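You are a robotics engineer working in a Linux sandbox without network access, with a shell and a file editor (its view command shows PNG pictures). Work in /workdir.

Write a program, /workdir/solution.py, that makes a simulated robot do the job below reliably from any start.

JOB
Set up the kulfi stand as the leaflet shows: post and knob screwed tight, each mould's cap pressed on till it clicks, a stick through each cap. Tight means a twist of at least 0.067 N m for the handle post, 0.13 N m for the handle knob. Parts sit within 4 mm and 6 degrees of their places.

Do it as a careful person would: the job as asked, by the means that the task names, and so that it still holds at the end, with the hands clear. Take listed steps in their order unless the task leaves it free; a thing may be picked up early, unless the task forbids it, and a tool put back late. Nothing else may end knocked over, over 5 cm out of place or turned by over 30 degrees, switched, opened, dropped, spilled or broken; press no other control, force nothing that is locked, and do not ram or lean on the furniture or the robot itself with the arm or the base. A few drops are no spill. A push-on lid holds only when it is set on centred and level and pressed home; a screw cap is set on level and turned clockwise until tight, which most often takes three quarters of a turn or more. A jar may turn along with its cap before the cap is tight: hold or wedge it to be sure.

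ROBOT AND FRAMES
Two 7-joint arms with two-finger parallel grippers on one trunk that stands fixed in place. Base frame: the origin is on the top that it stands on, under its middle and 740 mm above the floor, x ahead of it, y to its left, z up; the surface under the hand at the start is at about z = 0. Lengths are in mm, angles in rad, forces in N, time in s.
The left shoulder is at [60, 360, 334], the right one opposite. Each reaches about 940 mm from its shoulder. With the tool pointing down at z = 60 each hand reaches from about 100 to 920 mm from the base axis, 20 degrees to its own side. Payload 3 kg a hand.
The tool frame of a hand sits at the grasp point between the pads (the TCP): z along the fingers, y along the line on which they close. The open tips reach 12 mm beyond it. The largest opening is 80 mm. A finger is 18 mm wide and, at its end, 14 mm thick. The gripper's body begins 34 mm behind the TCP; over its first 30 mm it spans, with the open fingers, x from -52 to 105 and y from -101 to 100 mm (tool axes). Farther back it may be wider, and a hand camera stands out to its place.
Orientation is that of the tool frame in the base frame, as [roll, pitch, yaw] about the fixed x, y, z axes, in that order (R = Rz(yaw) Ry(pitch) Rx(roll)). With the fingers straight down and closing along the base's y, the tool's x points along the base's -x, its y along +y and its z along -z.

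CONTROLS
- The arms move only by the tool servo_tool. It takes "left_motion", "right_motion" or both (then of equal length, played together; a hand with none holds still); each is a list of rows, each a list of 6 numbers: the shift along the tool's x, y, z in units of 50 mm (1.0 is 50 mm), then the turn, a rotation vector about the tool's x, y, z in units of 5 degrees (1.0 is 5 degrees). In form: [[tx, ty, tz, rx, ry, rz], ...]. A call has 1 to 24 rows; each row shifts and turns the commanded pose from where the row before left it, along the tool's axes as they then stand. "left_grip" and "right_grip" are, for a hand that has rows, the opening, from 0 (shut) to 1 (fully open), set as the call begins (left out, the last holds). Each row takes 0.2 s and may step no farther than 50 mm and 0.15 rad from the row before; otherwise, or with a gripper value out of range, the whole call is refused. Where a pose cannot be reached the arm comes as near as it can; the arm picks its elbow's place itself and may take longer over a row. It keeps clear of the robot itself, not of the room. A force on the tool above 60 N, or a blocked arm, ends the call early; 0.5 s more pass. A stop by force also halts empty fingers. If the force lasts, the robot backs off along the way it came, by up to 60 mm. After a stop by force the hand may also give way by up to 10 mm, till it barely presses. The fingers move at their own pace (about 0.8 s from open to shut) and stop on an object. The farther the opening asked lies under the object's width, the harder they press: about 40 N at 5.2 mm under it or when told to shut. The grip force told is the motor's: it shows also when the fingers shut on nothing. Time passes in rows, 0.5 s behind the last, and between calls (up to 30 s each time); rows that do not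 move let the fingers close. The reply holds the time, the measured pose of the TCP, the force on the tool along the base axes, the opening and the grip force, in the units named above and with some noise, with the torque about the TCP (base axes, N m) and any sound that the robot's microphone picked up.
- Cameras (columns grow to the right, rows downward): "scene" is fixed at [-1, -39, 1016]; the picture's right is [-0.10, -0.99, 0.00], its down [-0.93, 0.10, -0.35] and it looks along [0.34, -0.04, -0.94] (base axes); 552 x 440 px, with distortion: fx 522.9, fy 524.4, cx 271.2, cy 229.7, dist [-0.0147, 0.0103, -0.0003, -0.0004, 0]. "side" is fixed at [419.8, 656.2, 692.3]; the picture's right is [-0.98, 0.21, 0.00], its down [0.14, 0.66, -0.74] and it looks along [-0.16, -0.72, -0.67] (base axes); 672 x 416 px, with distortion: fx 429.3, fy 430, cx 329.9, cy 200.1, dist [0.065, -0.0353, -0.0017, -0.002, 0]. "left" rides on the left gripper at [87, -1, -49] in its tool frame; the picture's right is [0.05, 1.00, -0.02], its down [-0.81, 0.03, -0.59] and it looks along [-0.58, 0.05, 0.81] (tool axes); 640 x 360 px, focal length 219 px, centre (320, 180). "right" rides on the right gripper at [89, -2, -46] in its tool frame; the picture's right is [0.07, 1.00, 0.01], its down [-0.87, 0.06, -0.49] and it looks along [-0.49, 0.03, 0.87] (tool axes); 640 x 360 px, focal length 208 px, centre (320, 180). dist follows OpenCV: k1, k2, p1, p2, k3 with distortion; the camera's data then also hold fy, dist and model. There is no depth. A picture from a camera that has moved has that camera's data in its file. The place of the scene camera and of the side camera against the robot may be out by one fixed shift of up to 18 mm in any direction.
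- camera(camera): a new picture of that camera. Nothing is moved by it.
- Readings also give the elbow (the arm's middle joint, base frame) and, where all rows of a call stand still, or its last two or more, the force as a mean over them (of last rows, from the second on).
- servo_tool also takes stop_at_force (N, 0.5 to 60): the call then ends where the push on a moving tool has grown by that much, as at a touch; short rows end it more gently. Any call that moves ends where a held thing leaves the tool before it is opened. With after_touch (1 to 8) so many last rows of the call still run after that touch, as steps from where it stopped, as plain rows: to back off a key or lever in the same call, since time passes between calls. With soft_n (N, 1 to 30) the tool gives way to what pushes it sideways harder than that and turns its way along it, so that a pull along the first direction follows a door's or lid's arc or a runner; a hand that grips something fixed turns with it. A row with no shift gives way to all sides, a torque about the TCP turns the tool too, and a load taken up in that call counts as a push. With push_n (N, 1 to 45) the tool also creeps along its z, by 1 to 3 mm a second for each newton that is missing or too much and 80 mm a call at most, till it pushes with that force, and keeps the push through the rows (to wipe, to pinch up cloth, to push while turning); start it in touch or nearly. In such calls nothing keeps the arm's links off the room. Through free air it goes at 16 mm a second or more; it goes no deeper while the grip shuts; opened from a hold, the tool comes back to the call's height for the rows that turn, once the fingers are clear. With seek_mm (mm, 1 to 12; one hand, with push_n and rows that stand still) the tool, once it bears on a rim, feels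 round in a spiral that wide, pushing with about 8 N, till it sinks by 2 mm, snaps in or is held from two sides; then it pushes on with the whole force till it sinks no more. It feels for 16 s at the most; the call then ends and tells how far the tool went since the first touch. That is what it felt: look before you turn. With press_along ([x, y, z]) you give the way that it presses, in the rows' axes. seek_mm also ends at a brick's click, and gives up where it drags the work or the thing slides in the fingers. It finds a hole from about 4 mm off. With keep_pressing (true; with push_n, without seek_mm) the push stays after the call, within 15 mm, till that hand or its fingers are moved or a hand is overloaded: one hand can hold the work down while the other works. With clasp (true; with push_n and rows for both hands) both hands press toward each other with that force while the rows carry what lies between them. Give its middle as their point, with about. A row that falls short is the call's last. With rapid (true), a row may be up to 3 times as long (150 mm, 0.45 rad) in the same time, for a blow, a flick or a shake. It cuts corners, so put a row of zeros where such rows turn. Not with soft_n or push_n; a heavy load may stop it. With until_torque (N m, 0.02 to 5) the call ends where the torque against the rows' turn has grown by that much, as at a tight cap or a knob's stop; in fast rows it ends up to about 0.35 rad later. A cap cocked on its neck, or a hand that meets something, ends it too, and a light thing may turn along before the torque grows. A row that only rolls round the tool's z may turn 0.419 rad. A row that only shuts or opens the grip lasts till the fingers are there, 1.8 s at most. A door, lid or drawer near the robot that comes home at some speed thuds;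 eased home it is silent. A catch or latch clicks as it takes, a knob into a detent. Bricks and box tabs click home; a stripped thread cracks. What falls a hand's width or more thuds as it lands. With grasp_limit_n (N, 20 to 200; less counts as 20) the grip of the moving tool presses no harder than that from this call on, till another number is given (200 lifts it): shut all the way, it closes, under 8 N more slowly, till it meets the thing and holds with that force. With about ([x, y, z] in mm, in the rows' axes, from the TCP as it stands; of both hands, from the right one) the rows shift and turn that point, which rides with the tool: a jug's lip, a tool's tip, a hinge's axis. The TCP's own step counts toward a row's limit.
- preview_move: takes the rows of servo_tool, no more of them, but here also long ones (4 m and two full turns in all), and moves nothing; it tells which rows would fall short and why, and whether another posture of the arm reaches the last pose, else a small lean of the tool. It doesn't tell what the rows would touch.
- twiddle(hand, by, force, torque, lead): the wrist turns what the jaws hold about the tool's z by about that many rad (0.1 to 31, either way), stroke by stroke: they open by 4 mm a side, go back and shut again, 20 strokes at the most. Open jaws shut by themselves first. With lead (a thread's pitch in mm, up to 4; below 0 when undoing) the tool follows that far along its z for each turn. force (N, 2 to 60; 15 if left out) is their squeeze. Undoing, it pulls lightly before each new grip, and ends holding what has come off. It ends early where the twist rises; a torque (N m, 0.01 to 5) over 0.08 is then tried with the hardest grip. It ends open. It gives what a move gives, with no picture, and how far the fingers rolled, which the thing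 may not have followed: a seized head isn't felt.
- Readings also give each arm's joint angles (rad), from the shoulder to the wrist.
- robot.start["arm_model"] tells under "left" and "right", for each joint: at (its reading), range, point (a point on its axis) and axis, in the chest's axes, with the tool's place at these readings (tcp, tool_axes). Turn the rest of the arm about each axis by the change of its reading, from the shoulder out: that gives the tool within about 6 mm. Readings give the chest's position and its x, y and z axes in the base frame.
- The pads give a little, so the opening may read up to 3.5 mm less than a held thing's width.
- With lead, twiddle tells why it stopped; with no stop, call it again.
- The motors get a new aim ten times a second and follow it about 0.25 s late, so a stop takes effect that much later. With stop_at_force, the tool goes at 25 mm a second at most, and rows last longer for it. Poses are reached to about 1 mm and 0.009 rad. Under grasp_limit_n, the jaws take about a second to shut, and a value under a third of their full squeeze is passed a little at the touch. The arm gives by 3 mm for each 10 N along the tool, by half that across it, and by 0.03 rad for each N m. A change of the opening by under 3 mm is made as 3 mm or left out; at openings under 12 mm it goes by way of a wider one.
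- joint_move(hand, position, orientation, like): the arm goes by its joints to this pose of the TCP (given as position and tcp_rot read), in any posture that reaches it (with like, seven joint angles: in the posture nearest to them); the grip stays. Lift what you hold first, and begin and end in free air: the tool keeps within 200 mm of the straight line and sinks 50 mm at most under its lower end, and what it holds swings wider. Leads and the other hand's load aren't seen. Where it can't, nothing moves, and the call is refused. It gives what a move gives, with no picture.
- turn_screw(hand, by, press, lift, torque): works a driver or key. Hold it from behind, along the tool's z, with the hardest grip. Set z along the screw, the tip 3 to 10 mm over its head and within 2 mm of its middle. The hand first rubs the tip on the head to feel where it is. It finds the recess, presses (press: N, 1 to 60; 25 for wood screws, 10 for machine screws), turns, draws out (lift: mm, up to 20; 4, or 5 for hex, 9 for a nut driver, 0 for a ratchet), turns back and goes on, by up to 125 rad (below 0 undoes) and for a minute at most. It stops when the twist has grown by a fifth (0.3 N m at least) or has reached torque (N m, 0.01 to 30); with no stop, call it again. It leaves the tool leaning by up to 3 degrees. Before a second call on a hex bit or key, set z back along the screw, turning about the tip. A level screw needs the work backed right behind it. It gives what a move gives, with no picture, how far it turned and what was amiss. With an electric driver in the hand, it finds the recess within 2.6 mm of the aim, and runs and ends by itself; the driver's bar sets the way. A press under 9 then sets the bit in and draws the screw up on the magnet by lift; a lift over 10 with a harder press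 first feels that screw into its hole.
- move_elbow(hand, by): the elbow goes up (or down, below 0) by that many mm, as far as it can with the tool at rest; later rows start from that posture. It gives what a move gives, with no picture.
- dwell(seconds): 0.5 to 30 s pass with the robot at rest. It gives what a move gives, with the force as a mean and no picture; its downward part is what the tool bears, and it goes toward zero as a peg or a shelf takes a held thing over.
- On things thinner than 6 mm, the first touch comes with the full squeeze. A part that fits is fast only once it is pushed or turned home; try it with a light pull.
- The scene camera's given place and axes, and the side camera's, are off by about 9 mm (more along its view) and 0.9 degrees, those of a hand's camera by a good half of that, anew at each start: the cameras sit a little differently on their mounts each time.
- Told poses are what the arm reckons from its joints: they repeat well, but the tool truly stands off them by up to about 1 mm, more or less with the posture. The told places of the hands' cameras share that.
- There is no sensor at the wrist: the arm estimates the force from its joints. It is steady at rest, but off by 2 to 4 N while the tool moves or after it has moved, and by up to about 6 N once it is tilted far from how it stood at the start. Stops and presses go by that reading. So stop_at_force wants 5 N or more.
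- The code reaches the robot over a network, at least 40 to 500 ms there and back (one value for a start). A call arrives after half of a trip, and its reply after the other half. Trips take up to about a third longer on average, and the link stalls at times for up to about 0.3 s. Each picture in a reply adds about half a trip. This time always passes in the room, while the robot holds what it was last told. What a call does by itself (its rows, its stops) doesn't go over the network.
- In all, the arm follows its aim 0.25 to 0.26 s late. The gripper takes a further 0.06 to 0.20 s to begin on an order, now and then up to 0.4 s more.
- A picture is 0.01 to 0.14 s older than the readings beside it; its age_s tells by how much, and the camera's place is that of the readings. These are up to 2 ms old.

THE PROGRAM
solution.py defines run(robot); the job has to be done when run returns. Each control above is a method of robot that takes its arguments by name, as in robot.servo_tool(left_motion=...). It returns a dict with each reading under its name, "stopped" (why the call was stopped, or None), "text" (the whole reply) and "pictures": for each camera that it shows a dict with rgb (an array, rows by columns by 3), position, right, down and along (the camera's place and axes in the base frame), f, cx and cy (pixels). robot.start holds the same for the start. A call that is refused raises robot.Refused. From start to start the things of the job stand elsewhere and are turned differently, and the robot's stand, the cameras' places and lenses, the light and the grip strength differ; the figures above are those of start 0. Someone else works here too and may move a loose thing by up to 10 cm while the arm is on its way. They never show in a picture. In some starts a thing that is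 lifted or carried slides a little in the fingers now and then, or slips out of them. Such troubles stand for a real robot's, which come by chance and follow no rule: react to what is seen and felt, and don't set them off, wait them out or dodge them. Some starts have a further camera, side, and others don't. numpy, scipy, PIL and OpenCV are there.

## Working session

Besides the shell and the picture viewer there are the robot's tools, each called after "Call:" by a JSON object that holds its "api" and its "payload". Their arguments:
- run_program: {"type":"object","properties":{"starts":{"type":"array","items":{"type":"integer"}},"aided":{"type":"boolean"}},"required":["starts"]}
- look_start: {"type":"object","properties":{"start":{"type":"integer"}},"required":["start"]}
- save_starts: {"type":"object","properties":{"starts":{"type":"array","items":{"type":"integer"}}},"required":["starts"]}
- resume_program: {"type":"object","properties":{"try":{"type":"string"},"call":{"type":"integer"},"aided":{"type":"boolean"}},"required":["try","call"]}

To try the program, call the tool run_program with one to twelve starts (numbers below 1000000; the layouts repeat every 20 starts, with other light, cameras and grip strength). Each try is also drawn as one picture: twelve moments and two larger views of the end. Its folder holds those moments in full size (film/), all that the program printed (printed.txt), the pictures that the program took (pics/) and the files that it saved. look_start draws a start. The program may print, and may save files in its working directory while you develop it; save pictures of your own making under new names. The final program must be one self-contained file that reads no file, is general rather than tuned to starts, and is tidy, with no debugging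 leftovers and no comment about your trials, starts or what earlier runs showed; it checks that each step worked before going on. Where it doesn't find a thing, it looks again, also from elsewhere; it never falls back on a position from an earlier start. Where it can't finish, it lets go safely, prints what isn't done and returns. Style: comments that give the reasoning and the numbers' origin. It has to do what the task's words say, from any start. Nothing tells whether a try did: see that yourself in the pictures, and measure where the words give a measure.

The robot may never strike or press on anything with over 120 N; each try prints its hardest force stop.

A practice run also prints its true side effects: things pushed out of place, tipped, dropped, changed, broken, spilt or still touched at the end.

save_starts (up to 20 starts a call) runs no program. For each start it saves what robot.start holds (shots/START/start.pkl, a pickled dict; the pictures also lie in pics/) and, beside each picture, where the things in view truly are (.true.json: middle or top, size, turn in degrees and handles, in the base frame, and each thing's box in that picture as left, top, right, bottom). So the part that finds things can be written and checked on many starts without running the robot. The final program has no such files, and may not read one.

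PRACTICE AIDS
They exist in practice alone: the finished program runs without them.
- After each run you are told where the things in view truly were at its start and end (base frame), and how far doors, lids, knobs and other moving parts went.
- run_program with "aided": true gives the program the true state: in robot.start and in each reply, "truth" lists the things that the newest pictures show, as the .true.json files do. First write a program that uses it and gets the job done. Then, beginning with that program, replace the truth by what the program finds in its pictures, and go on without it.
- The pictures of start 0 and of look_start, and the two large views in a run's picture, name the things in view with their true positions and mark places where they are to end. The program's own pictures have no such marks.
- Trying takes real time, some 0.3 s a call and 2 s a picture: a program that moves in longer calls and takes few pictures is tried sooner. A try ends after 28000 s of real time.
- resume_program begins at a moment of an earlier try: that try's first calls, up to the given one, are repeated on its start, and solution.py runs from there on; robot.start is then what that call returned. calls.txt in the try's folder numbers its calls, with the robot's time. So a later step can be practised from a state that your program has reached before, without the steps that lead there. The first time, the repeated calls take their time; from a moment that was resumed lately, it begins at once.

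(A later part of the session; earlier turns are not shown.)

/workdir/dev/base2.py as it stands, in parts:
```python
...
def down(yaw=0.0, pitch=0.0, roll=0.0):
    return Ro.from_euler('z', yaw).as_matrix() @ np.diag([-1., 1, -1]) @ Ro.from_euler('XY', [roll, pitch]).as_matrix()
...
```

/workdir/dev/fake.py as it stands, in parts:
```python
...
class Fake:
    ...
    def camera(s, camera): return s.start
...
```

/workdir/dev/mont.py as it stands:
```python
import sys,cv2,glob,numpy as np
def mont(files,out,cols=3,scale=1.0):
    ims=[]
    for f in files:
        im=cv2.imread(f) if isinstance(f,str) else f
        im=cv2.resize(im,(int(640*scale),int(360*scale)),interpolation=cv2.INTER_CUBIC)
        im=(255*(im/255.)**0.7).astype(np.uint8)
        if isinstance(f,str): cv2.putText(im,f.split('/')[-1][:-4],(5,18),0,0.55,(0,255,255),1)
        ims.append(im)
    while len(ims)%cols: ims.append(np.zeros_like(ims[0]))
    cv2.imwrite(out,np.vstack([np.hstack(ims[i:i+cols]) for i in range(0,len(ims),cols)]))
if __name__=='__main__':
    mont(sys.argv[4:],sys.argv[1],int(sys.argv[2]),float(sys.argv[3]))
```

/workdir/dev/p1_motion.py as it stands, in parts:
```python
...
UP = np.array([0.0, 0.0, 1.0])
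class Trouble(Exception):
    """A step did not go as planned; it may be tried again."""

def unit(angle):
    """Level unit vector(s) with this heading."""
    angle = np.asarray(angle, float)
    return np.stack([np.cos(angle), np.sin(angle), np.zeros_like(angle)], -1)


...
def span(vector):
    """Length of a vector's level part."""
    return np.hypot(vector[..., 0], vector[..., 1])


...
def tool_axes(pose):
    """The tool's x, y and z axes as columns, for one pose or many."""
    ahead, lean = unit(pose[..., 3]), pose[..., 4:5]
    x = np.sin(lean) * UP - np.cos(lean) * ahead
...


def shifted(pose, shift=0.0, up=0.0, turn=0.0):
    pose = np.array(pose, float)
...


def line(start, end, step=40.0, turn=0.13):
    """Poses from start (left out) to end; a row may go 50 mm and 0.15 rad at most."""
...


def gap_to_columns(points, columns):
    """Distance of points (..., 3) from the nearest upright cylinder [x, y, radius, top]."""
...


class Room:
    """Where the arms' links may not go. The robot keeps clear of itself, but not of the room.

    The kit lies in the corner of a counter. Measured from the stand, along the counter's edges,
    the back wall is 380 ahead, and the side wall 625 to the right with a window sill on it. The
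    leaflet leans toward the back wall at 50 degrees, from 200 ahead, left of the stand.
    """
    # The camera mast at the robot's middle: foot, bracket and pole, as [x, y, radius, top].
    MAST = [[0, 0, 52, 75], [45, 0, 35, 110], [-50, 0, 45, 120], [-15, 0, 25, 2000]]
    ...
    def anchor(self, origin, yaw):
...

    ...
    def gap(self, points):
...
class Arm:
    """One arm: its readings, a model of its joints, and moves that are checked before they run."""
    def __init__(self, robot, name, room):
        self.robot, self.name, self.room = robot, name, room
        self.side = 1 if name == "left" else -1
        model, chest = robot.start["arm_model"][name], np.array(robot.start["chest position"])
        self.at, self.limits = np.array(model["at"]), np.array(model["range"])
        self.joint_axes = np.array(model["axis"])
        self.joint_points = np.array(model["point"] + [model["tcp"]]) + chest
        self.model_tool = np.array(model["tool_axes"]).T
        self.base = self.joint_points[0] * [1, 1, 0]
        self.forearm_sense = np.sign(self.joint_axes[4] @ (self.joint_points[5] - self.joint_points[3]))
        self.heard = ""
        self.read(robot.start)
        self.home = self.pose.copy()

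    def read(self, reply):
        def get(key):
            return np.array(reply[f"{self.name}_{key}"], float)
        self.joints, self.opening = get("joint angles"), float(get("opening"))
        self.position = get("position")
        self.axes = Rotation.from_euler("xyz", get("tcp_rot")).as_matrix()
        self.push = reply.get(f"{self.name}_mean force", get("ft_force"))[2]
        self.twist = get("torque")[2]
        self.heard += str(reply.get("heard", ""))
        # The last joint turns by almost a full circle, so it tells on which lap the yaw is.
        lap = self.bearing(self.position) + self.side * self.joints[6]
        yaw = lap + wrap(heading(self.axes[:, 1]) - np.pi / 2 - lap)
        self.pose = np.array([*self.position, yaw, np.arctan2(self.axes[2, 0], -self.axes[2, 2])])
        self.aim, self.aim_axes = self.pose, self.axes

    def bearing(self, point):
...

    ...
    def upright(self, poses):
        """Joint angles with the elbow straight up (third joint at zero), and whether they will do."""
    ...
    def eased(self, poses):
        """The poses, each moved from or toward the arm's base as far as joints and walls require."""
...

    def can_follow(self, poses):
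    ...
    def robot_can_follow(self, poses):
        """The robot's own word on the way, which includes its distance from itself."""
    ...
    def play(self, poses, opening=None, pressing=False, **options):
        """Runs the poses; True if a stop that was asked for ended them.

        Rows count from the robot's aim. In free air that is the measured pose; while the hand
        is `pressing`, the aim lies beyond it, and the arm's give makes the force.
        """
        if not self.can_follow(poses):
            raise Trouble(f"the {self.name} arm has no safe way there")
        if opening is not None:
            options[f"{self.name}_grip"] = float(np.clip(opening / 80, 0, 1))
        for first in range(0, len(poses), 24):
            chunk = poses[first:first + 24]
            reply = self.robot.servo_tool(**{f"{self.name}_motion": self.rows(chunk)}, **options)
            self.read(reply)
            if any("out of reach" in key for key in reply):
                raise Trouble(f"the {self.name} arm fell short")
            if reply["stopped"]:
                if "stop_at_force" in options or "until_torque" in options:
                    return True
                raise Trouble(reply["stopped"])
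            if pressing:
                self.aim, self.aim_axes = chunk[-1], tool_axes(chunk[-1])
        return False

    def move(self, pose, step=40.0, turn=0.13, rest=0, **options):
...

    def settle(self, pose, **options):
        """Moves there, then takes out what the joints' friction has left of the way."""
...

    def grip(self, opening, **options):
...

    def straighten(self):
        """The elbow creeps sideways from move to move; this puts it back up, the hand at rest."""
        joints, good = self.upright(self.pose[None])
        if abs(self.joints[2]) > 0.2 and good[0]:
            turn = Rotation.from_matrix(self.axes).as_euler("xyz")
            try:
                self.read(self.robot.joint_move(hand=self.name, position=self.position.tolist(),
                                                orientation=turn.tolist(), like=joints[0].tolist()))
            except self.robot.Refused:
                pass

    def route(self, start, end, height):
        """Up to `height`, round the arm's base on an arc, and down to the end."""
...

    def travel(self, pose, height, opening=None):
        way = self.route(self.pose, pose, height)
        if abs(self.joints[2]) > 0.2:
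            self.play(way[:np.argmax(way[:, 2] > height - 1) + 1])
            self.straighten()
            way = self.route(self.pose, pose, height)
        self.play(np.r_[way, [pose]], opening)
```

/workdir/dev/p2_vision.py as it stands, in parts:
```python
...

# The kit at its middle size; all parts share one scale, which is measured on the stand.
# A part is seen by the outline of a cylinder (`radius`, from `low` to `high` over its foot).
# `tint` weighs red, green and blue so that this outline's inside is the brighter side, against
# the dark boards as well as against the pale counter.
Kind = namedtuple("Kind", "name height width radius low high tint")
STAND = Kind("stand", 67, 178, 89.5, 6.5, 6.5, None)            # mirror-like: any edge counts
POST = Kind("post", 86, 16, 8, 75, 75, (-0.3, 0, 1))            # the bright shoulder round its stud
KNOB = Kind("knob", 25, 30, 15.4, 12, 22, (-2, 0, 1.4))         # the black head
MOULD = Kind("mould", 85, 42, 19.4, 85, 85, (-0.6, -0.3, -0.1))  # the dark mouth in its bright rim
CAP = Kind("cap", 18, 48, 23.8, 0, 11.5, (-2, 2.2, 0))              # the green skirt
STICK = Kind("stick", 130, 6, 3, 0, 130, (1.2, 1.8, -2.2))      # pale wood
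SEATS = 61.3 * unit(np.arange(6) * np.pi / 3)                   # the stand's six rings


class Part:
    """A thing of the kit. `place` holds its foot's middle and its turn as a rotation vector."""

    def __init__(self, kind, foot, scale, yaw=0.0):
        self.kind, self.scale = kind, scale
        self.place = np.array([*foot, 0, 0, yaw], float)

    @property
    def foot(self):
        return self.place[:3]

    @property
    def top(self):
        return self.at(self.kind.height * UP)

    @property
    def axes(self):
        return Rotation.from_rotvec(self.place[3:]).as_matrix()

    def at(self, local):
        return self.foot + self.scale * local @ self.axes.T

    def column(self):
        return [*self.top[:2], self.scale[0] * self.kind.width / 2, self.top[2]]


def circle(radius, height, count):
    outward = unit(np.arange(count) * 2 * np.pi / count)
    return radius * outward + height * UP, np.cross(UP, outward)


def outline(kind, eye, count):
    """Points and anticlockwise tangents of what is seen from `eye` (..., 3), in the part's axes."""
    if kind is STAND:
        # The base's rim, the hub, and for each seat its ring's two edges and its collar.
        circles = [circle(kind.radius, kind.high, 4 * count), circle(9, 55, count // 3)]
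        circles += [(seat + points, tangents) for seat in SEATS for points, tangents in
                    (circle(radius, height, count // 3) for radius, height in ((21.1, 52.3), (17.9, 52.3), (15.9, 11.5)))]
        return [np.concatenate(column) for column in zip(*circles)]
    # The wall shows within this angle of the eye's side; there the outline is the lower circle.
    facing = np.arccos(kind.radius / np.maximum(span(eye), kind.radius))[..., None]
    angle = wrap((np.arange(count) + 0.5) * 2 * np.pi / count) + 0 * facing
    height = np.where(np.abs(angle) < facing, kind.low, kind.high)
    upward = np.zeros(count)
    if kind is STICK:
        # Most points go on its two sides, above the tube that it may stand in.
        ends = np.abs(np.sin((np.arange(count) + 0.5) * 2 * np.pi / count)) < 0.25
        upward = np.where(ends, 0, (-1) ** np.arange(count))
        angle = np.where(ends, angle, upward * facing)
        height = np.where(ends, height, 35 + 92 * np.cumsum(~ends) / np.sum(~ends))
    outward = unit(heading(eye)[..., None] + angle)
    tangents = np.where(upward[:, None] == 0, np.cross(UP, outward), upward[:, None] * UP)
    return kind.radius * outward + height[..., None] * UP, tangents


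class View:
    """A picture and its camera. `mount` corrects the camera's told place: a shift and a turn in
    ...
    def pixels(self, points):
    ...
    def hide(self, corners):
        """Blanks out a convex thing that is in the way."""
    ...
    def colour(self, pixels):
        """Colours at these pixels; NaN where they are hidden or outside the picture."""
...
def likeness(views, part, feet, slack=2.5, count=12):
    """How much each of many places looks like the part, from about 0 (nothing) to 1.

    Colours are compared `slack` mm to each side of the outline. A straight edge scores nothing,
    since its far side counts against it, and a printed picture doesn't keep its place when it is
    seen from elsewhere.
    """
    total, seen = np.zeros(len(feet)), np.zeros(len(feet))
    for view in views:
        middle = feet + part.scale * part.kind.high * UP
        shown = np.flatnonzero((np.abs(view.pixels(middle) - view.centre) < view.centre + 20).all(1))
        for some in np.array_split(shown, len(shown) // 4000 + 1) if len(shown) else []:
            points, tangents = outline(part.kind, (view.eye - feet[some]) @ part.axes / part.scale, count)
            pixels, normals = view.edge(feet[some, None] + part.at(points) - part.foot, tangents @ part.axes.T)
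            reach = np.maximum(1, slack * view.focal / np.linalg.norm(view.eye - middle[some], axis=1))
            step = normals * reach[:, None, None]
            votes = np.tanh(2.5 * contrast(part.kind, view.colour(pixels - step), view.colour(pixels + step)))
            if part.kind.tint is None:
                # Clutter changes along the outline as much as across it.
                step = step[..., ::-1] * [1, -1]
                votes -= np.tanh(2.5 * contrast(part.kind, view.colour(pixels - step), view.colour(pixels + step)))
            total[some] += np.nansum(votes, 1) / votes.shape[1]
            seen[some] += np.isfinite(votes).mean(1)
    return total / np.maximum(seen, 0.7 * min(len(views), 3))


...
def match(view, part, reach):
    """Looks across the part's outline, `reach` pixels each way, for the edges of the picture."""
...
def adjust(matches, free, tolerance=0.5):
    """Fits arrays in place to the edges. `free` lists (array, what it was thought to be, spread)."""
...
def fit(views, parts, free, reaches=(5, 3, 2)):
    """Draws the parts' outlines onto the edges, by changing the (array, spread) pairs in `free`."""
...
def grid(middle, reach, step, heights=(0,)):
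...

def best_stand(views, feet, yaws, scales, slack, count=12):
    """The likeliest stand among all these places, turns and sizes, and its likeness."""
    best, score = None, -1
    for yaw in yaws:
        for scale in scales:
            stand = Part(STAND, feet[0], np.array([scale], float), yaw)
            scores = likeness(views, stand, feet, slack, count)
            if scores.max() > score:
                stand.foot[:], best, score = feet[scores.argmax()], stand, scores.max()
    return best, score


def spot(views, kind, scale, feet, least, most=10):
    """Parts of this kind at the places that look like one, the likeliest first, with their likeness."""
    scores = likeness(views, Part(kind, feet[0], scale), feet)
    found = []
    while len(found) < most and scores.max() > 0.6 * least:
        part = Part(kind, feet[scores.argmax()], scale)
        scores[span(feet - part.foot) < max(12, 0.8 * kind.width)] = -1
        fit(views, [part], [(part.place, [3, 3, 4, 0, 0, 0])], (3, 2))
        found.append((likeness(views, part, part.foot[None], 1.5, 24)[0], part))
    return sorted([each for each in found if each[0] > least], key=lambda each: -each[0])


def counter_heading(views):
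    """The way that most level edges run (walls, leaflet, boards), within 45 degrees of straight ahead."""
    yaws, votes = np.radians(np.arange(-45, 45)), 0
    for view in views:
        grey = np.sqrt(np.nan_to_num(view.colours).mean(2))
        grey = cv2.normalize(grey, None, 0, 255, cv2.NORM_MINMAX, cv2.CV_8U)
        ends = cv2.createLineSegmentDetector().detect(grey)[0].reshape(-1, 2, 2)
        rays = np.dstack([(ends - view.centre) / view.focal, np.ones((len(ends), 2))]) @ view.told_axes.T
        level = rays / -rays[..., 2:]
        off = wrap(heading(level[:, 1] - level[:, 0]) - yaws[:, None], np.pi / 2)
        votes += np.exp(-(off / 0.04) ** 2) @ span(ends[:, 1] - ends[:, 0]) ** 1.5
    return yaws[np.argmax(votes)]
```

```bash
cd /workdir; for n in 012; do d=$(ls -d runs/${n}_*); echo "== $d"; sed -n '/^def run/,$p' $d/solution.py | cut -c1-200; cat $d/log.txt $d/printed.txt 2>/dev/null | sed 's/  */ /g' | cut -c1-170 | tail -30; done; head -20 runs/013_start3/log.txt | sed 's/  */ /g' | cut -c1-170; python3 dev/mont.py v/m1.png 3 0.85 $(ls runs/005_start3/pics/*left.png | sed -n '4p;6p') runs/012_start3/pics/{203,208,212}_left.png runs/024_start3/pics/{403,408,414}_right.png runs/025_start3/pics/{465,472,485,494}_right.png
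```

```text
== runs/012_start3
def run(robot):
    L, R = Arm(robot, 'left'), Arm(robot, 'right')
    S = np.array([284.3, -160.]); az = L.az(S)
    def yaws():
        d = robot.camera(camera='left'); return [t['yaw'] for n in ('stand', 'post', 'knob') for t in truth(d, n)], [t['centre'] for t in truth(d, 'stand')], [t['foot_top_z'] for t in truth(d, 'knob')
    L.cmd[:] = [285, -160, 111, L.cmd[3], 0, 0]
    L.by(dz=6.3); L.stay(grip=44)
    L.by(dz=90); L.go([287, 156, 210], 0.66); L.go([287, 156, 110], 0.66, -0.3, still=1); L.snap()
    L.go([287, 156, 22], step=20, still=1, stop_at_force=8); show('at', L); L.snap()
    L.stay(grip=0); show('grip', L); L.snap()
    if L.op < 20: return
    L.go([287, 156, 200], step=20); L.go([*S, 200], az, -0.3, still=1); L.go([*S, 169], step=15, still=2); show('above', L); L.snap()
    L.go([*S, 150], step=2, stop_at_force=8); show('down', L); log(yaws())
    z = L.p[2]
    L.by(dyaw=-1.0); L.stay(grip=46); L.go([*S, z], az + 1.5, 0, still=1); log(yaws())
    for k in range(8):
        L.stay(grip=0); op = L.op
        L.go([*S, z - 6], step=3)
        d = L.go([*S, z - 6.8], az + 1.5 - 4.5, turn=0.2, until_torque=0.3); show('turn', L)
        log(op, yaws())
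        if d['stopped']: break
        z -= 0.8
        L.go([*S, z], step=5)
        L.stay(grip=46)
        L.go(None, az + 1.5, turn=0.4)
    L.go([*S, z], step=5); L.stay(grip=46); L.go(None, az + 1.0, turn=0.14)
    L.stay(grip=0); L.go([*S, z - 14], step=3, still=2); show('press', L)
    for i in range(8):
        L.by(dyaw=-0.03, turn=0.025, still=2); show('t', L); log('     ', yaws())
    L.go([*S, z], step=5); L.stay(grip=46); L.by(dz=50); show('end', L); log(yaws())
31.2 ([-103.0, -113.0, -137.0], [[284.0, -161.0, 30.0]], [[139.0, 165.0]])
 311.7 turn [ 284.2 -161.3 164. ] [-238.7 0.3 0. ] e [-0.1 -1.3 8. ] -0.1 F [-1.3 0.8 8.4] T [ 0.09 -0.02 0. ] op 31.5 31.8 
31.5 ([-103.0, -113.0, -35.0], [[284.0, -161.0, 30.0]], [[138.0, 164.0]])
 324.6 turn [ 283.9 -160.8 164. ] [-238.8 0.3 0.1] e [-0.4 -0.8 8.8] -0.2 F [-0.3 1. 10.4] T [ 0.03 -0.02 0.11] op 31.5 32.3 
31.5 ([-103.0, -113.0, 67.0], [[284.0, -161.0, 30.0]], [[137.0, 164.0]])
 338.0 turn [ 283.4 -161.1 163.8] [-238.5 0.1 0.1] e [-0.9 -1.1 9.4] 0.1 F [-1.6 4.7 11.4] T [-0.15 0.3 -0.01] op 31.2 32.2 
31.2 ([-103.0, -113.0, 169.0], [[283.0, -161.0, 30.0]], [[136.0, 163.0]])
 353.2 turn [ 284. -160.8 164.5] [-238.6 0.1 -0. ] e [-0.3 -0.8 10.9] -0.1 F [-2.3 1.7 11.6] T [-0.07 -0.01 0.09] op 31.8 31.7 
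31.8 ([-103.0, -113.0, -89.0], [[283.0, -161.0, 30.0]], [[135.0, 162.0]])
 367.1 turn [ 284.1 -161.1 163.7] [-238.3 0.1 0.2] e [-0.2 -1.1 10.9] 0.2 F [-1.7 7.6 12.3] T [-0.35 0.08 0. ] op 31.2 32.0 
31.2 ([-103.0, -113.0, 14.0], [[284.0, -161.0, 30.0]], [[135.0, 161.0]])
 379.8 press [ 284. -160.9 164.6] [-9.3 -0.3 0. ] e [-0.3 -0.9 19.8] 0.1 F [-6.2 7.8 34.3] T [0. 0.02 0.1 ] op 31.2 31.5 
 381.3 t [ 284. -160.9 164.5] [-10.6 -0.2 -0. ] e [-0.3 -0.9 19.7] 0.5 F [-6.2 8. 34.9] T [0.06 0.05 0.08] op 31.2 32.8 
 ([-102.0, -113.0, 13.0], [[284.0, -161.0, 30.0]], [[135.0, 161.0]])
 383.0 t [ 284. -160.9 164.5] [-12.3 -0.2 0. ] e [-0.3 -0.9 19.7] 0.5 F [-6.9 7.9 35.3] T [ 0.14 -0.17 0.06] op 31.2 31.3 
 ([-102.0, -113.0, 11.0], [[284.0, -161.0, 30.0]], [[135.0, 161.0]])
 384.7 t [ 284. -160.9 164.5] [-14.3 -0.2 0.1] e [-0.3 -0.9 19.7] 0.2 F [-6.6 7.1 34.1] T [ 0.08 -0.01 0.05] op 31.2 31.8 
 ([-102.0, -113.0, 9.0], [[284.0, -161.0, 30.0]], [[135.0, 161.0]])
 386.5 t [ 284. -160.9 164.5] [-16.1 -0.3 0.1] e [-0.3 -0.9 19.7] 0.2 F [-5.4 7.1 33.2] T [ 0.18 -0.04 -0.02] op 31.2 32.2 
 ([-102.0, -113.0, 7.0], [[284.0, -161.0, 30.0]], [[135.0, 161.0]])
 388.2 t [ 284. -160.9 164.4] [-17.7 -0.3 0.1] e [-0.3 -0.9 19.6] 0.3 F [-6.6 8. 34.7] T [ 0.12 -0.07 0.03] op 31.2 31.8 
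 ([-102.0, -113.0, 5.0], [[284.0, -161.0, 30.0]], [[135.0, 161.0]])
 389.9 t [ 284.1 -160.9 164.4] [-19.5 -0.4 0.1] e [-0.2 -0.9 19.6] 0.2 F [-6.8 8.8 35.5] T [-0.05 -0.14 -0.03] op 31.2 31.8 
 ([-102.0, -113.0, 4.0], [[284.0, -161.0, 30.0]], [[135.0, 161.0]])
 391.6 t [ 284.2 -161. 164.4] [-21.3 -0.4 -0. ] e [-0.1 -1. 19.6] 0.1 F [-6.8 6.3 32. ] T [ 0.18 -0.16 0.04] op 31.2 31.6 
 ([-102.0, -113.0, 2.0], [[284.0, -161.0, 30.0]], [[135.0, 161.0]])
 393.3 t [ 284.2 -161. 164.4] [-23. -0.1 -0. ] e [-0.1 -1. 19.6] 0.1 F [-8.5 7.4 32. ] T [ 0.12 -0.37 -0.02] op 31.2 32.4 
 ([-102.0, -113.0, 0.0], [[284.0, -161.0, 30.0]], [[135.0, 161.0]])
 397.0 end [ 282.9 -160.1 215.1] [-23. 0.1 -0.1] e [-1.4 -0.1 6.3] 0.1 F [-0.4 0.3 -0.4] T [-0.01 0.01 0.05] op 46.2 0.0 
([-102.0, -113.0, 0.0], [[283.0, -160.0, 30.0]], [[135.0, 161.0]])
 404.6 press [ 283.8 -160.4 156. ] [ 7.9 0.1 -0.1] e [ 0.6 -0.2 9. ] 0.2 F [-4.1 5.5 18.2] T [0.06 0.05 0.01] op 31.5 32.4 
 419.6 turn [ 284.3 -161.4 154.9] [-244.1 0.5 -0.2] e [ 1.1 -1.2 7.9] 0.3 F [-1. 2. 15.6] T [ 0.12 -0.03 0.13] op 31.5 31.9 
([-102.0, -113.0, 107.0], [[284.0, -161.0, 30.0]], [[134.0, 161.0]])
 421.2 rest [ 284.3 -161.4 154.9] [-244.1 0.5 -0.3] e [ 1.1 -1.2 7.9] 0.3 F [-0.9 1.7 15.2] T [ 0.1 -0.04 0.13] op 31.5 31.9 
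 423.0 press [ 284.8 -162.4 152.1] [-244.1 0.8 -0.1] e [ 1.6 -2.2 17.1] 0.3 F [-5.4 8.9 36.8] T [ 0.1 -0.12 0.1 ] op 31.8 32.3 
 424.5 t [ 284.8 -162.4 152.1] [-246. 0.7 -0.2] e [ 1.6 -2.2 17.1] 0.1 F [-5.2 8.6 36.6] T [ 0.18 -0.16 0.05] op 31.8 32.0 
 ([-102.0, -113.0, 100.0], [[284.0, -162.0, 30.0]], [[134.0, 161.0]])
 426.2 t [ 284.8 -162.4 152.1] [-247.8 0.6 -0.3] e [ 1.6 -2.2 17.1] 0.0 F [-5.5 8.6 37.4] T [ 0.15 -0.16 0.02] op 31.8 32.4 
 ([-102.0, -113.0, 98.0], [[284.0, -162.0, 30.0]], [[134.0, 161.0]])
 427.9 t [ 284.9 -162.5 152.1] [-249.4 0.6 -0.3] e [ 1.7 -2.3 17.1] 0.2 F [-4.7 8.8 37.3] T [0.22 0.03 0.01] op 31.8 31.1 
 ([-102.0, -113.0, 96.0], [[284.0, -162.0, 30.0]], [[134.0, 161.0]])
 429.9 t [ 284.8 -162.6 152.1] [-251.1 0.8 -0.2] e [ 1.6 -2.4 17.1] 0.2 F [-5.1 7.5 35.9] T [0.39 0.06 0.05] op 31.8 32.0 
 ([-102.0, -113.0, 94.0], [[284.0, -162.0, 30.0]], [[134.0, 160.0]])
 431.6 t [ 284.9 -162.7 152.1] [-252.8 0.8 -0.3] e [ 1.7 -2.5 17.1] 0.2 F [-3.9 5.8 35.8] T [ 0.32 -0.22 0.15] op 31.8 32.1 
 ([-102.0, -113.0, 93.0], [[284.0, -162.0, 30.0]], [[134.0, 161.0]])
 433.3 t [ 284.9 -162.7 152.1] [-254.5 0.7 -0.4] e [ 1.7 -2.5 17.1] 0.2 F [-5.8 7.9 36.2] T [ 0.25 -0.21 0.13] op 31.8 32.1 
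 ([-102.0, -113.0, 91.0], [[284.0, -162.0, 30.0]], [[134.0, 161.0]])
 437.6 end [ 283.4 -159.9 207.6] [-254.5 0.2 -0. ] e [0. 0. 0.] 0.0 F [-1.4 0.6 0.1] T [ 0.04 -0.1 0.07] op 45.6 0.0 
([-102.0, -113.0, 91.0], [[284.0, -162.0, 30.0]], [[134.0, 161.0]])
 452.6 at [366.3 -22. 89.2] [-17.5 0.1 -0. ] e [0.3 0. 0.2] -0.1 F [-1.1 -0.6 -0.2] T [ 0.11 -0.12 -0.01] op 61.5 0.0 
```

View /workdir/v/m1.png

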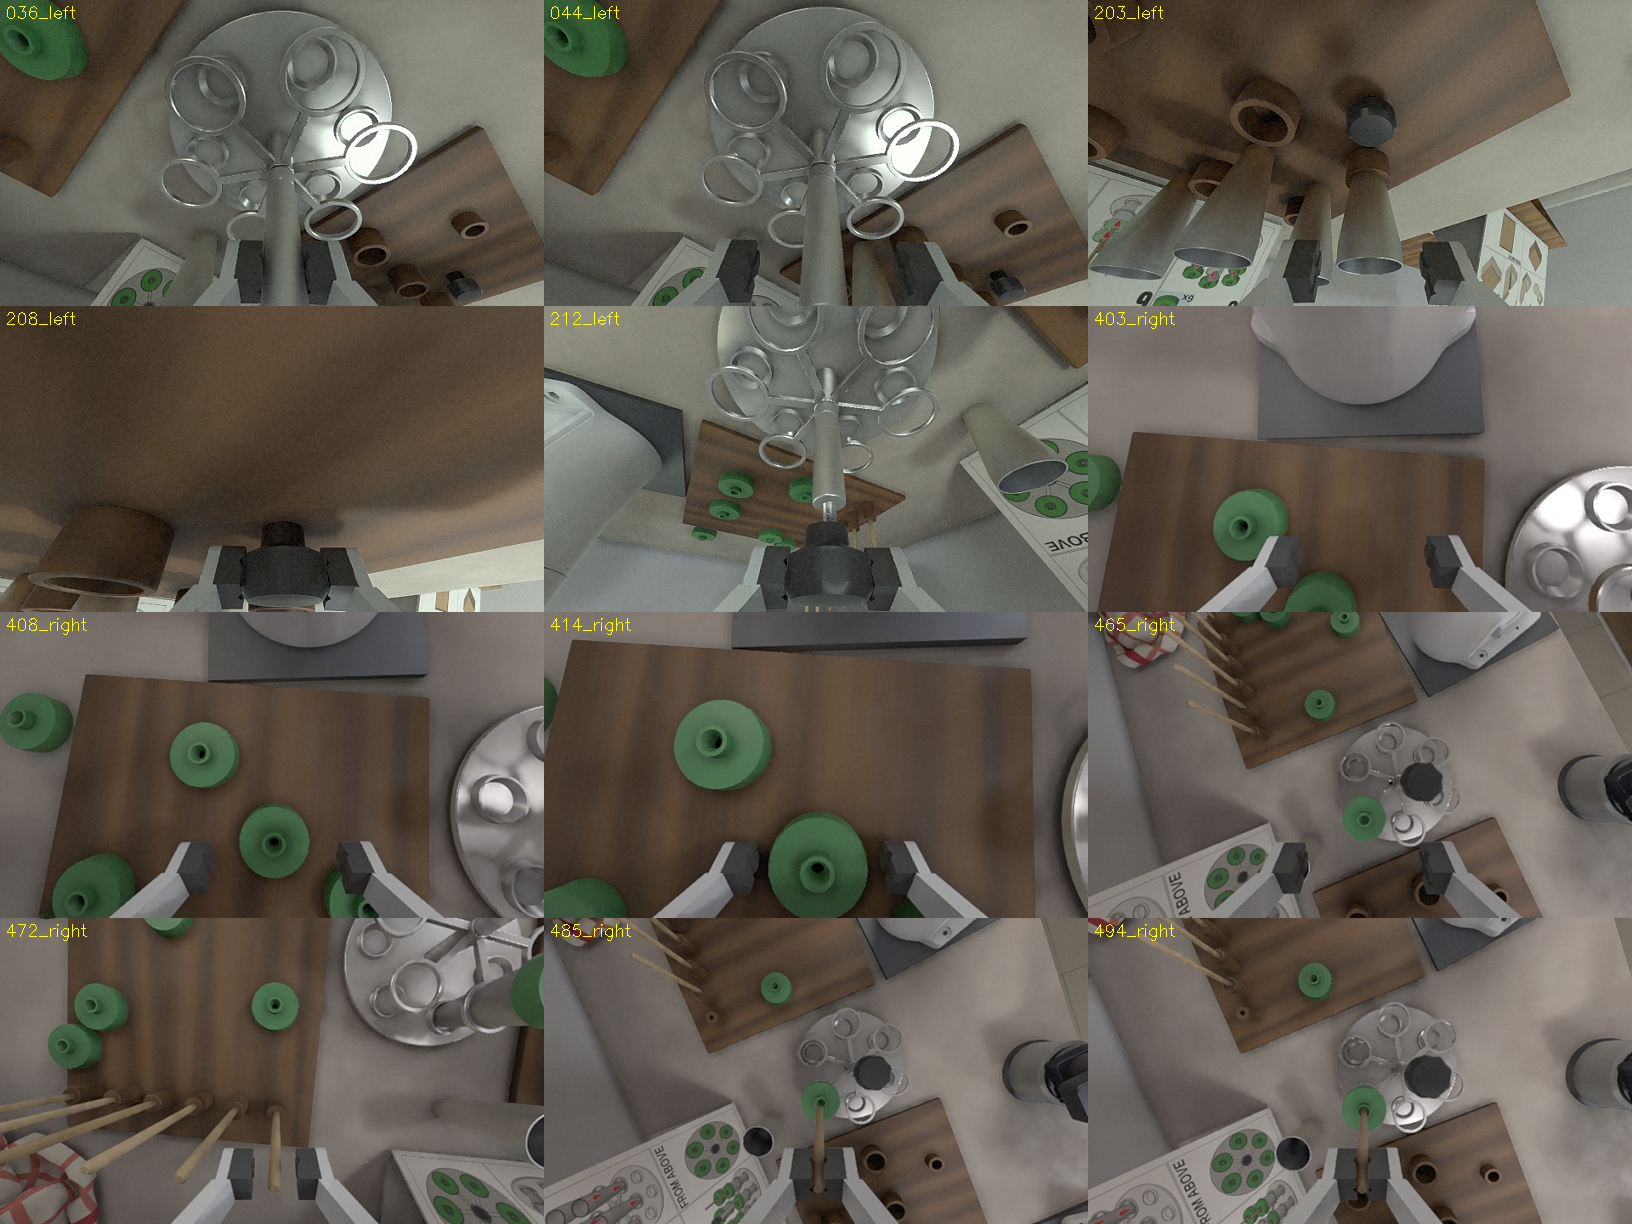

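```bash
cd /workdir; python3 - <<'E'
s=open('dev/p2_vision.py').read()
a=s.index("# The kit at its middle size"); b=s.index("def circle(")
s=s[:a]+'''# The kit at its middle size; all parts share one scale, which is measured on the stand.
# A part is seen by the outline of a cylinder (`radius`, from `low` to `high` over its foot).
# `tint` weighs red, green and blue so that this outline's inside is the brighter side, against
# the dark boards as well as the pale counter. `least` is the likeness that clutter stays under.
Kind = namedtuple("Kind", "name height width radius low high tint least")
STAND = Kind("stand", 56, 179, 89.5, 6.5, 6.5, None, 0.19)            # mirror-like: any edge counts
POST = Kind("post", 86, 16, 8, 75, 75, (-0.3, 0, 1), 0.45)            # the bright shoulder round its stud
KNOB = Kind("knob", 25, 31, 15.4, 12, 22, (-2, 0, 1.4), 0.42)         # the black head
MOULD = Kind("mould", 85, 42, 19.4, 85, 85, (-0.6, -0.3, -0.1), 0.4)  # the dark mouth in its bright rim
CAP = Kind("cap", 18, 48, 23.8, 0, 11.5, (-2, 2.2, 0), 0.42)          # the green skirt
STICK = Kind("stick", 130, 6, 3, 0, 130, (1.2, 1.8, -2.2), 0.36)      # pale wood
STICK_END = STICK._replace(low=92, tint=(2, 0, -1.8), least=0.25)     # what shows of it over a cap
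SEATS = 61.3 * unit(np.arange(6) * np.pi / 3)                         # the stand's six rings


class Part:
    """A thing of the kit. `place` holds the middle of its foot and a small turn (a rotation vector),
    in the axes of its holder: the stand, a hand, or with none the robot's base."""

    def __init__(self, kind, foot, scale, holder=None):
        self.kind, self.scale, self.holder = kind, scale, holder
        self.place, self.rest_axes = np.array([*foot, 0, 0, 0], float), np.eye(3)
        self.likeness = 0.0

    @property
    def position(self):
        if self.holder is None:
            return self.place[:3].copy()
        return self.holder.position + self.holder.axes @ self.place[:3]

    @property
    def axes(self):
        own = Rotation.from_rotvec(self.place[3:]).as_matrix() @ self.rest_axes
        return own if self.holder is None else self.holder.axes @ own

    @property
    def width(self):
        return self.scale[0] * self.kind.width

    def at(self, local):
        return self.position + self.scale * local @ self.axes.T

    def held_by(self, holder):
        part = Part(self.kind, (self.position - holder.position) @ holder.axes, self.scale, holder)
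        part.rest_axes = holder.axes.T @ self.axes
        return part

    def columns(self):
        """Upright cylinders that cover the part; the thin one is a stud, boss or stick."""
        wide = self.at(UP * (self.kind.high if self.kind is CAP else self.kind.height))
        thin = self.at(UP * self.kind.height)
        return [[*wide[:2], self.width / 2, wide[2]], [*thin[:2], 6.5, thin[2]]]


'''+s[b:]
s=s.replace('''    if kind is STICK:
        # Most points go on its two sides, above the tube that it may stand in.''','''    if kind in (STICK, STICK_END):
        # Most points go on its two sides, above the tube that it may stand in.''')
s=s.replace("35 + 92 * np.cumsum(~ends) / np.sum(~ends))","kind.high - 0.72 * (kind.high - kind.low) * np.cumsum(~ends) / np.sum(~ends))")
s=s.replace("part.foot","part.position")
a=s.index("def best_stand("); b=s.index("def spot(")
s=s[:a]+'''def align(views, stand, marks, feet, yaws, slack=2.5):
    """Puts the stand where its marks look best, of all these places and turns. Over 1 is convincing."""
    scores = []
    for stand.place[5] in yaws:
        scores.append(np.mean([likeness(views, mark, feet + mark.position - stand.position, slack) / mark.kind.least
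                               for mark in marks], 0))
    yaw, foot = np.unravel_index(np.argmax(scores), np.shape(scores))
    stand.place[:3], stand.place[5] = feet[foot], yaws[yaw]
    return np.max(scores)


def find_empty_stand(view, feet, yaws, scales, slack):
    stands = [Part(STAND, feet[0], np.array([scale], float)) for scale in scales]
    for stand in stands:
        stand.likeness = align([view], stand, [stand], feet, yaws, slack) * STAND.least
    return max(stands, key=lambda stand: stand.likeness)


'''+s[b:]
a=s.index("def spot("); b=s.index("def counter_heading(")
s=s[:a]+'''def spot(views, kind, scale, feet):
    """Parts of this kind, at those of the places that look like one."""
    scores = likeness(views, Part(kind, feet[0], scale), feet)
    found = []
    while len(found) < 9 and scores.max() > 0.7 * kind.least:
        part = Part(kind, feet[scores.argmax()], scale)
        scores[span(feet - part.position) < max(14, 0.8 * kind.width)] = -1
        refine(views, part)
        found.append(part)
    return [part for part in found if part.likeness > kind.least]


def refine(views, part, spread=3.0):
    # Only a cap is flat enough to rest aslant, on the edge of a board.
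    tilt = 0.08 if part.kind is CAP and part.holder is None else 0
    fit(views, [part], [(part.place, [spread] * 3 + [tilt, tilt, 0])], (4, 2))
    part.likeness = likeness(views, part, part.position[None], 1.5, 24)[0]


'''+s[b:]
s=s.replace("    for stand.place[5] in yaws:\n","    for yaw in yaws:\n        stand.place[5] = yaw\n")
open('dev/p2_vision.py','w').write(s)

s=open('dev/p1_motion.py').read()
s=s.replace('''        self.heard = ""
''','''        self.mount, self.held, self.parked, self.heard = np.zeros(6), None, False, ""
''')
a=s.index("    def travel(")
s=s[:a]+'''    def rise(self, height):
        if self.pose[2] < height - 2:
            self.play(self.route(self.pose, self.eased(shifted(self.pose, up=height - self.pose[2])[None])[0][0], height))

    def travel(self, pose, height, opening=None):
        if abs(self.joints[2]) > 0.2:
            self.rise(height)
            self.straighten()
        way = self.route(self.pose, pose, height)
        if not self.robot_can_follow(way):
            raise Trouble(f"the {self.name} arm can't get there")
        self.parked = False
        self.play(np.r_[way, [pose]], opening)

    def view(self):
        """A new picture from this hand, with the fingers blanked out."""
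        view = View(self.robot.camera(camera=self.name)["pictures"][self.name], self.mount)
        for side in (-1, 1):
            finger = [[x, side * (self.opening / 2 + y), z] for x in (-12, 12)
                      for y, z in ((1, 14), (17, 14), (1, -36), (32, -36))]
            view.hide(self.position + finger @ self.axes.T)
        return view
'''
s=s.replace('''class Room:''','''def hand_points(opening):
    """Points that fill the hand, in tool axes. Boxes are (x from, x to, y from, y to, z from, z to)."""
    half = opening / 2
    boxes = [(-9, 9, half, half + 14, -6, 12), (-10, 10, half, half + 19, -20, -6), (-11, 11, half, half + 27, -34, -20),
             (-18, 18, 0, 100, -42, -34), (-23, 23, 0, 104, -54, -46), (-29, 29, 0, 104, -76, -60),  # body
             (-54, -25, 0, 36, -76, -46), (27, 80, 0, 10, -76, -66), (76, 107, 0, 19, -76, -48)]    # plug, camera
    points = np.concatenate([
        np.stack(np.meshgrid(*(np.linspace(low, high, int((high - low) / 8) + 2)
                               for low, high in zip(box[::2], box[1::2]))), -1).reshape(-1, 3) for box in boxes])
    return np.r_[points, points * [1, -1, 1]]


def clearance(poses, opening, columns):
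    """The least gap between the hand and the columns, for each pose."""
    hand, columns = hand_points(opening), np.array(columns, float)
    gaps = []
    for pose in poses:
        near = columns[span(columns - pose[:4]) - columns[:, 2] < 135]
        gaps.append(gap_to_columns(pose[:3] + hand @ tool_axes(pose).T, near).min() if len(near) else 99)
    return np.array(gaps)


class Room:''',1)
open('dev/p1_motion.py','w').write(s)
E
cat > dev/p3_job.py <<'E'


# ---- the job -------------------------------------------------------------------------------

# Heights at the kit's middle size. `grip`: of the TCP over the part's foot. `entry` and `home`:
# of its foot over the counter, where it can first touch the stand and where it belongs.
# `lean` is the one preferred; it takes the hand's body away from the knob.
Handling = namedtuple("Handling", "count grip entry home lean")
HANDLING = {POST: Handling(1, 66, 67, 56, 0.0), KNOB: Handling(1, 21, 142, 132, 0.0),
            MOULD: Handling(6, 82, 56, 8.5, 0.45), CAP: Handling(6, 13, 93.5, 85, 0.45),
            STICK: Handling(6, 120, 103, 12.3, 0.3)}
TIGHT = {POST: 0.067, KNOB: 0.13}   # N m, from the task
LOOSE_FIT = {POST: 5.5, KNOB: 3.0}  # how far they slip over their studs before the thread takes
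BOARD = 8                           # thickness of the boards that most parts stand on
LEANS = (-0.45, -0.3, -0.15, 0.0, 0.15, 0.3, 0.45, 0.6, 0.7, 0.8, 0.9)
TOUCH = 7                           # N; the force reading wanders by up to 4 N on the move
# Views (turn from the arm's bearing, lean, height) so unlike that they show how a camera sits.
CALIBRATION_VIEWS = ((0, 0.6, 175), (1.3, 0.25, 175), (0, 0, 200), (-1.3, 0.35, 175), (-2.5, 0.25, 175), (-1, 0.45, 260))


class Job:
    def __init__(self, robot):
        self.robot, self.room = robot, Room()
        self.arms = self.left, self.right = Arm(robot, "left", self.room), Arm(robot, "right", self.room)
        self.scale = np.ones(1)
        self.stand = Part(STAND, np.zeros(3), self.scale)
        self.loose = []    # parts seen on the counter
        self.fitted = {}   # parts on the stand, by (kind, seat)
        self.bumps = []    # columns where the fingers met something that the pictures didn't show

    @property
    def counter(self):
        return self.stand.position[2]

    def level(self, height):
        return self.counter + self.scale[0] * height

    def free_seats(self, kind):
        return [seat for seat in range(HANDLING[kind].count) if (kind, seat) not in self.fitted]

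    def travel_height(self, arm):
        """Fingertips or load pass 15 over the knob, which at 157 is the highest thing of the kit."""
        hanging = np.linalg.norm(arm.held.place[:3]) + 3 if arm.held else 0
        return self.level(157) + max(hanging, 18) + 15

    def obstacles(self, but=None):
        parts = [part for part in (self.stand, *self.loose, *self.fitted.values()) if part is not but]
        # The robot keeps its hand about 90 from the axis of an arm's base; a cloth lies in the corner.
        fixed = [[*arm.base[:2], 88, 400] for arm in self.arms] + [[*self.room.place(330, -460)[:2], 100, 60]]
        return [column for part in parts for column in part.columns()] + fixed + Room.MAST + self.bumps

    # ---- looking ---------------------------------------------------------------------------

    def use(self, arm):
        for other in self.arms:
            if other is not arm and not other.parked:
                self.park(other)

    def park(self, arm):
        """Takes the whole arm 460 from the stand; nearer, the robot keeps the other hand off it."""
        poses, good = arm.eased(np.array([[*(arm.base + reach * unit(yaw))[:2], 300, yaw, 0.2] for reach in (300, 440, 580)
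                                          for yaw in arm.side * np.arange(-0.6, 1.3, 0.2)]))
        poses = poses[good]
        away = np.min([span(arm.base + share * (poses[:, :3] - arm.base) - self.stand.position) + 150 * (1 - share)
                       for share in (0.33, 0.66, 1)], 0)
        self.reach_any(arm, poses[np.argsort(0.05 * span(poses - arm.pose) - np.minimum(away, 460))])
        arm.parked = True

    def reach_any(self, arm, poses):
        for pose in poses:
            try:
                return arm.travel(pose, self.travel_height(arm), None if arm.held else 80)
            except NoWay:
                continue
        raise NoWay(f"the {arm.name} arm has no way there")

    def view(self, arm):
        """A picture in which the load, if there is one, is measured and then blanked out."""
        view, part = arm.view(), arm.held
        if part:
            if part.kind in (MOULD, CAP, STICK):
                # Between the pads it can slide along x and z and swing about y.
                fit([view], [part], [(part.place, [2, 0.5, 2, 0.005, 0.03, 0.005])], (10, 4, 2))
            rims = [circle(part.kind.width / 2 + 1.5, height, 12)[0] for height in (-2, part.kind.height)]
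            view.hide(part.at(np.concatenate(rims)))
        return view

    def look(self, arm, point, ways=((0, 0.55), (0, 0.3), (0.8, 0.4), (-0.8, 0.4)), height=0):
        """A picture with the point in its upper middle, clear of the fingers; None if out of reach."""
        poses = np.array([[*point[:2], max(height, self.travel_height(arm)), arm.bearing(point) + arm.side * turn, lean]
                          for turn, lean in ways])
        eye, ray = tool_axes(poses) @ [88, 0, -47], tool_axes(poses) @ [-0.48, 0, 0.88]
        poses[:, :2] -= (eye + ray * (point[2] - poses[:, 2:3] - eye[:, 2:]) / ray[:, 2:])[:, :2]
        poses, good = arm.eased(poses)
        try:
            self.reach_any(arm, poses[good])
        except NoWay:
            return None
        return self.view(arm)

    def look_round(self, arm, point, count=3, distance=70):
        sides = arm.bearing(point) + np.pi / 2 + np.arange(count) * 2 * np.pi / count
        return [view for view in (self.look(arm, point + distance * unit(side)) for side in sides) if view]

    def find_stand(self):
        """The scene camera tells where to look, within about 30; a hand's camera has to agree."""
        start = self.robot.start["pictures"]
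        yaw = counter_heading([View(start[name], np.zeros(6)) for name in ("scene", "left", "right")])
        feet = grid(np.array([300, 0, -5]), 300, 4)
        feet, picture = feet[np.abs(feet[:, 0] - 300) < 160], start["scene"]
        for arm in (self.right, self.left) * 3:
            guess = find_empty_stand(View(picture, np.zeros(6)), feet, np.radians(range(0, 60, 10)), (0.95, 1, 1.05), 3)
            self.stand.place[:] = guess.place
            self.room.anchor(guess.position, yaw)
            self.use(arm)
            if self.sight_stand(arm):
                return self.room.anchor(self.stand.position * [1, 1, 0], yaw)
            self.park(arm)
            feet, picture = feet[span(feet - guess.position) > 60], self.robot.camera(camera="scene")["pictures"]["scene"]
        raise Trouble("the stand was not found")

    def sight_stand(self, arm):
        view = self.look(arm, self.stand.at(50 * UP))
        for reach in (45, 130) if view else ():
            seen = find_empty_stand(view, grid(self.stand.position, reach, 3), np.radians(range(0, 60, 5)),
                                    np.linspace(0.9, 1.1, 6), 2.5)
            if seen.likeness > STAND.least:
                self.stand.place[:], self.scale[:] = seen.place, seen.scale
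                return True
        return False

    def calibrate(self, arm):
        """A hand's camera sits some 5 mm and half a degree off its told place. Things that stand
        still must stay put whichever way the hand is turned, and that gives the correction."""
        stand, mount_spread = self.stand, [6, 6, 6, 0.01, 0.01, 0.01]
        self.use(arm)
        arm.mount[:] = 0
        if not self.sight_stand(arm):
            raise Trouble("the stand was not found")
        views = [self.look(arm, stand.at(50 * UP), [(turn, lean)], height) for turn, lean, height in CALIBRATION_VIEWS]
        views, matches = [view for view in views if view], []
        for view in views:
            seen = find_empty_stand(view, grid(stand.position, 28, 2), stand.place[5] + np.linspace(-0.04, 0.04, 3),
                                    self.scale + np.linspace(-0.04, 0.04, 5), 2)
            fit([view], [seen], [(seen.place, [3, 3, 10, 0, 0, 0.03])], (3, 2))
            matches.append(match(view, seen, 2)._replace(part=stand))
        free = [(arm.mount, mount_spread), (stand.place, [20, 20, 10, 0, 0, 0.1]), (self.scale, 0.05)]
        adjust(matches, [(array, array.copy(), spread) for array, spread in free], 2)
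        if len(views) < 4 or min(likeness([view], stand, stand.position[None], 2)[0] for view in views) < 0.8 * STAND.least:
            raise Trouble("the pictures of the stand don't agree")
        # Highlights wander on the stand; the plain edges of moulds and caps make it exact.
        side = self.room.place(0, arm.side * 240) + self.counter * UP
        more = views + self.look_round(arm, side, distance=110)
        self.note(more, side, 480, (MOULD, CAP))
        marks = [part for part in self.loose if part.kind in (MOULD, CAP)]
        fit(more, marks if len(marks) > 3 else marks + [stand], [(arm.mount, mount_spread)]
            + [(part.place, [5, 5, 5, 0.05 * (part.kind is CAP), 0.05 * (part.kind is CAP), 0]) for part in marks], (3, 2, 2))
        fit(views, [stand], free[1:], (2, 2, 2))
        self.note(more, side, 330)

    def note(self, views, middle, reach, kinds=tuple(HANDLING)):
        """Renews what is known of the loose parts round this place."""
        for kind in kinds:
            feet = grid([*middle[:2], self.counter], reach, 2.5 if kind is STICK else 3, (0, BOARD))
            # The leaflet shows printed parts, and the robot has dark and bright round things of its own.
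            taken = [self.stand.columns()[0]] + [[*arm.base[:2], 85, 400] for arm in self.arms]
            feet = feet[(self.room.gap(feet) > 0) & (gap_to_columns(feet, taken) > 0)]
            wanted = len(self.free_seats(kind)) - sum(bool(arm.held) and arm.held.kind is kind for arm in self.arms)
            parts = spot(views, kind, self.scale, feet) if wanted else []
            parts += [old for old in self.loose if old.kind is kind and span(old.position - middle) > reach - 5
                      and all(span(old.position - new.position) > 12 for new in parts)]
            parts.sort(key=lambda part: -part.likeness)
            self.loose = [part for part in self.loose if part.kind is not kind] + parts[:wanted]

    def survey(self, arm, middle):
        views = self.look_round(arm, middle)
        if len(views) < 2:
            raise NoWay(f"the {arm.name} hand can't look there")
        self.note(views, middle, 160)
        return views

    def search(self, kind):
        """Looks over the counter, patch by patch, till a part of this kind is known."""
        side = -1 if kind in (CAP, STICK) else 1
        for left in (200 * side, 400 * side, 0, -200 * side, -400 * side):
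            for ahead in (-170, 90, -40):
                if any(part.kind is kind for part in self.loose):
                    return
                middle = self.room.place(ahead, left)
                arm = min(self.arms, key=lambda arm: span(arm.base - middle))
                self.use(arm)
                try:
                    self.survey(arm, middle)
                except NoWay:
                    continue
        if not any(part.kind is kind for part in self.loose):
            raise Trouble(f"no upright {kind.name} was found")

    def marks(self):
        """What shows of the stand and of the parts on it."""
        tops = [self.fitted.get((CAP, seat)) or self.fitted.get((MOULD, seat)) for seat in range(6)]
        tops = [part for part in tops if part]
        return tops if len(tops) > 2 else tops + [self.stand]

    def track_stand(self, views):
        """Finds the stand anew, and tells how far its seats have moved."""
        stand, before, place = self.stand, self.stand.at(SEATS), self.stand.place.copy()
        for reach, step, turns in ((4, 2, range(-30, 30, 2)), (130, 3.5, range(-44, 45, 4))):
            if views and align(views, stand, self.marks(), grid(place[:3], reach, step), place[5] + np.radians(turns)) > 1:
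                fit(views, self.marks(), [(stand.place, [3, 3, 0, 0, 0, 0.05])], (4, 2, 2))
                return span(stand.at(SEATS) - before).max()
        stand.place[:] = place
        raise Trouble("the stand is not to be seen")

    def inspect(self, arm):
        views = self.look_round(arm, self.stand.at(70 * UP), 2, 55)
        self.track_stand(views)
        return views

    # ---- planning --------------------------------------------------------------------------

    def seat_foot(self, kind, seat):
        """Where the part's foot belongs, in the stand's axes: on the axis of what it goes onto."""
        under = self.fitted.get(({CAP: MOULD, STICK: CAP}.get(kind), seat))
        middle = under.place if under else self.scale * SEATS[seat] * (kind is MOULD)
        return np.array([*middle[:2], self.scale[0] * HANDLING[kind].home])

    def stances(self, arm, point, lean, opening, columns, lift, sweep=0.0):
        """Poses at the point, of every yaw that the arm and the things around allow, and their costs."""
        turns = np.radians(np.arange(-210, 211, 7.5))
        poses = np.array([[*point, arm.bearing(point) + turn, lean] for turn in turns])
        joints, good = arm.upright(poses)
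        good &= arm.upright(shifted(poses, up=lift))[1]
        if sweep:
            good &= arm.upright(shifted(poses, turn=-sweep))[1]
        poses, turns, joints = poses[good], turns[good], joints[good]
        gaps = clearance(poses, opening, columns)
        # Room for the hand counts most, up to 9 mm of it; then an easy wrist.
        costs = 0.5 * np.maximum(9 - gaps, 0) ** 2 + 0.5 * np.abs(turns - sweep / 2) + 3 * joints[:, 4] ** 2
        return poses[gaps > 1], costs[gaps > 1]

    def can_reach(self, arm, pose, opening, columns):
        way = arm.route(arm.pose, pose, self.travel_height(arm))
        return clearance(way, opening, columns).min() > 0 and arm.can_follow(way) and arm.robot_can_follow(way)

    def placings(self, arm, kind, lean):
        """(cost, seat, pose) for setting such a part on the stand, the cheapest first."""
        options, width = [], self.scale[0] * kind.width
        for seat in self.free_seats(kind):
            foot = self.stand.position + self.stand.axes @ self.seat_foot(kind, seat)
            poses, costs = self.stances(arm, foot + self.grip_height(kind, lean) * UP, lean, release_opening(width),
                                        self.obstacles(), self.level(160) - foot[2], 0.9 * (kind in TIGHT))
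            options += [(cost, seat, pose) for cost, pose in zip(costs, poses)]
        return sorted(options, key=lambda option: option[0])

    def choose_seat(self, arm, kind, options):
        """Of the seats that are fairly easy to serve, the one nearest the arm's base comes first:
        it leaves the fewest stances, and its neighbours would take some of those away."""
        def urgency(option):
            return option[0] + 0.08 * span(option[2][:3] - arm.base)
        for _, seat, pose in spaced(sorted(options, key=urgency)):
            if self.can_reach(arm, pose, release_opening(self.scale[0] * kind.width), self.obstacles()):
                return seat, pose
        return None

    def grip_height(self, kind, lean):
        """At least so high that the fingertips (12 long, 18 wide) stay 2 over the part's foot."""
        return max(self.scale[0] * HANDLING[kind].grip, 2 + 12 * np.cos(lean) + 9 * abs(np.sin(lean)))

    def choose_grasp(self, arm, part, views):
        """The best pose to take the part, with a lean that also suits a free seat, if there is one."""
        columns, opening, options, placings = self.obstacles(but=part), part.width + 13, [], {}
        for lean in LEANS:
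            point = part.position + self.grip_height(part.kind, lean) * part.axes[:, 2]
            poses, costs = self.stances(arm, point, lean, opening, columns, 45)
            if len(poses):
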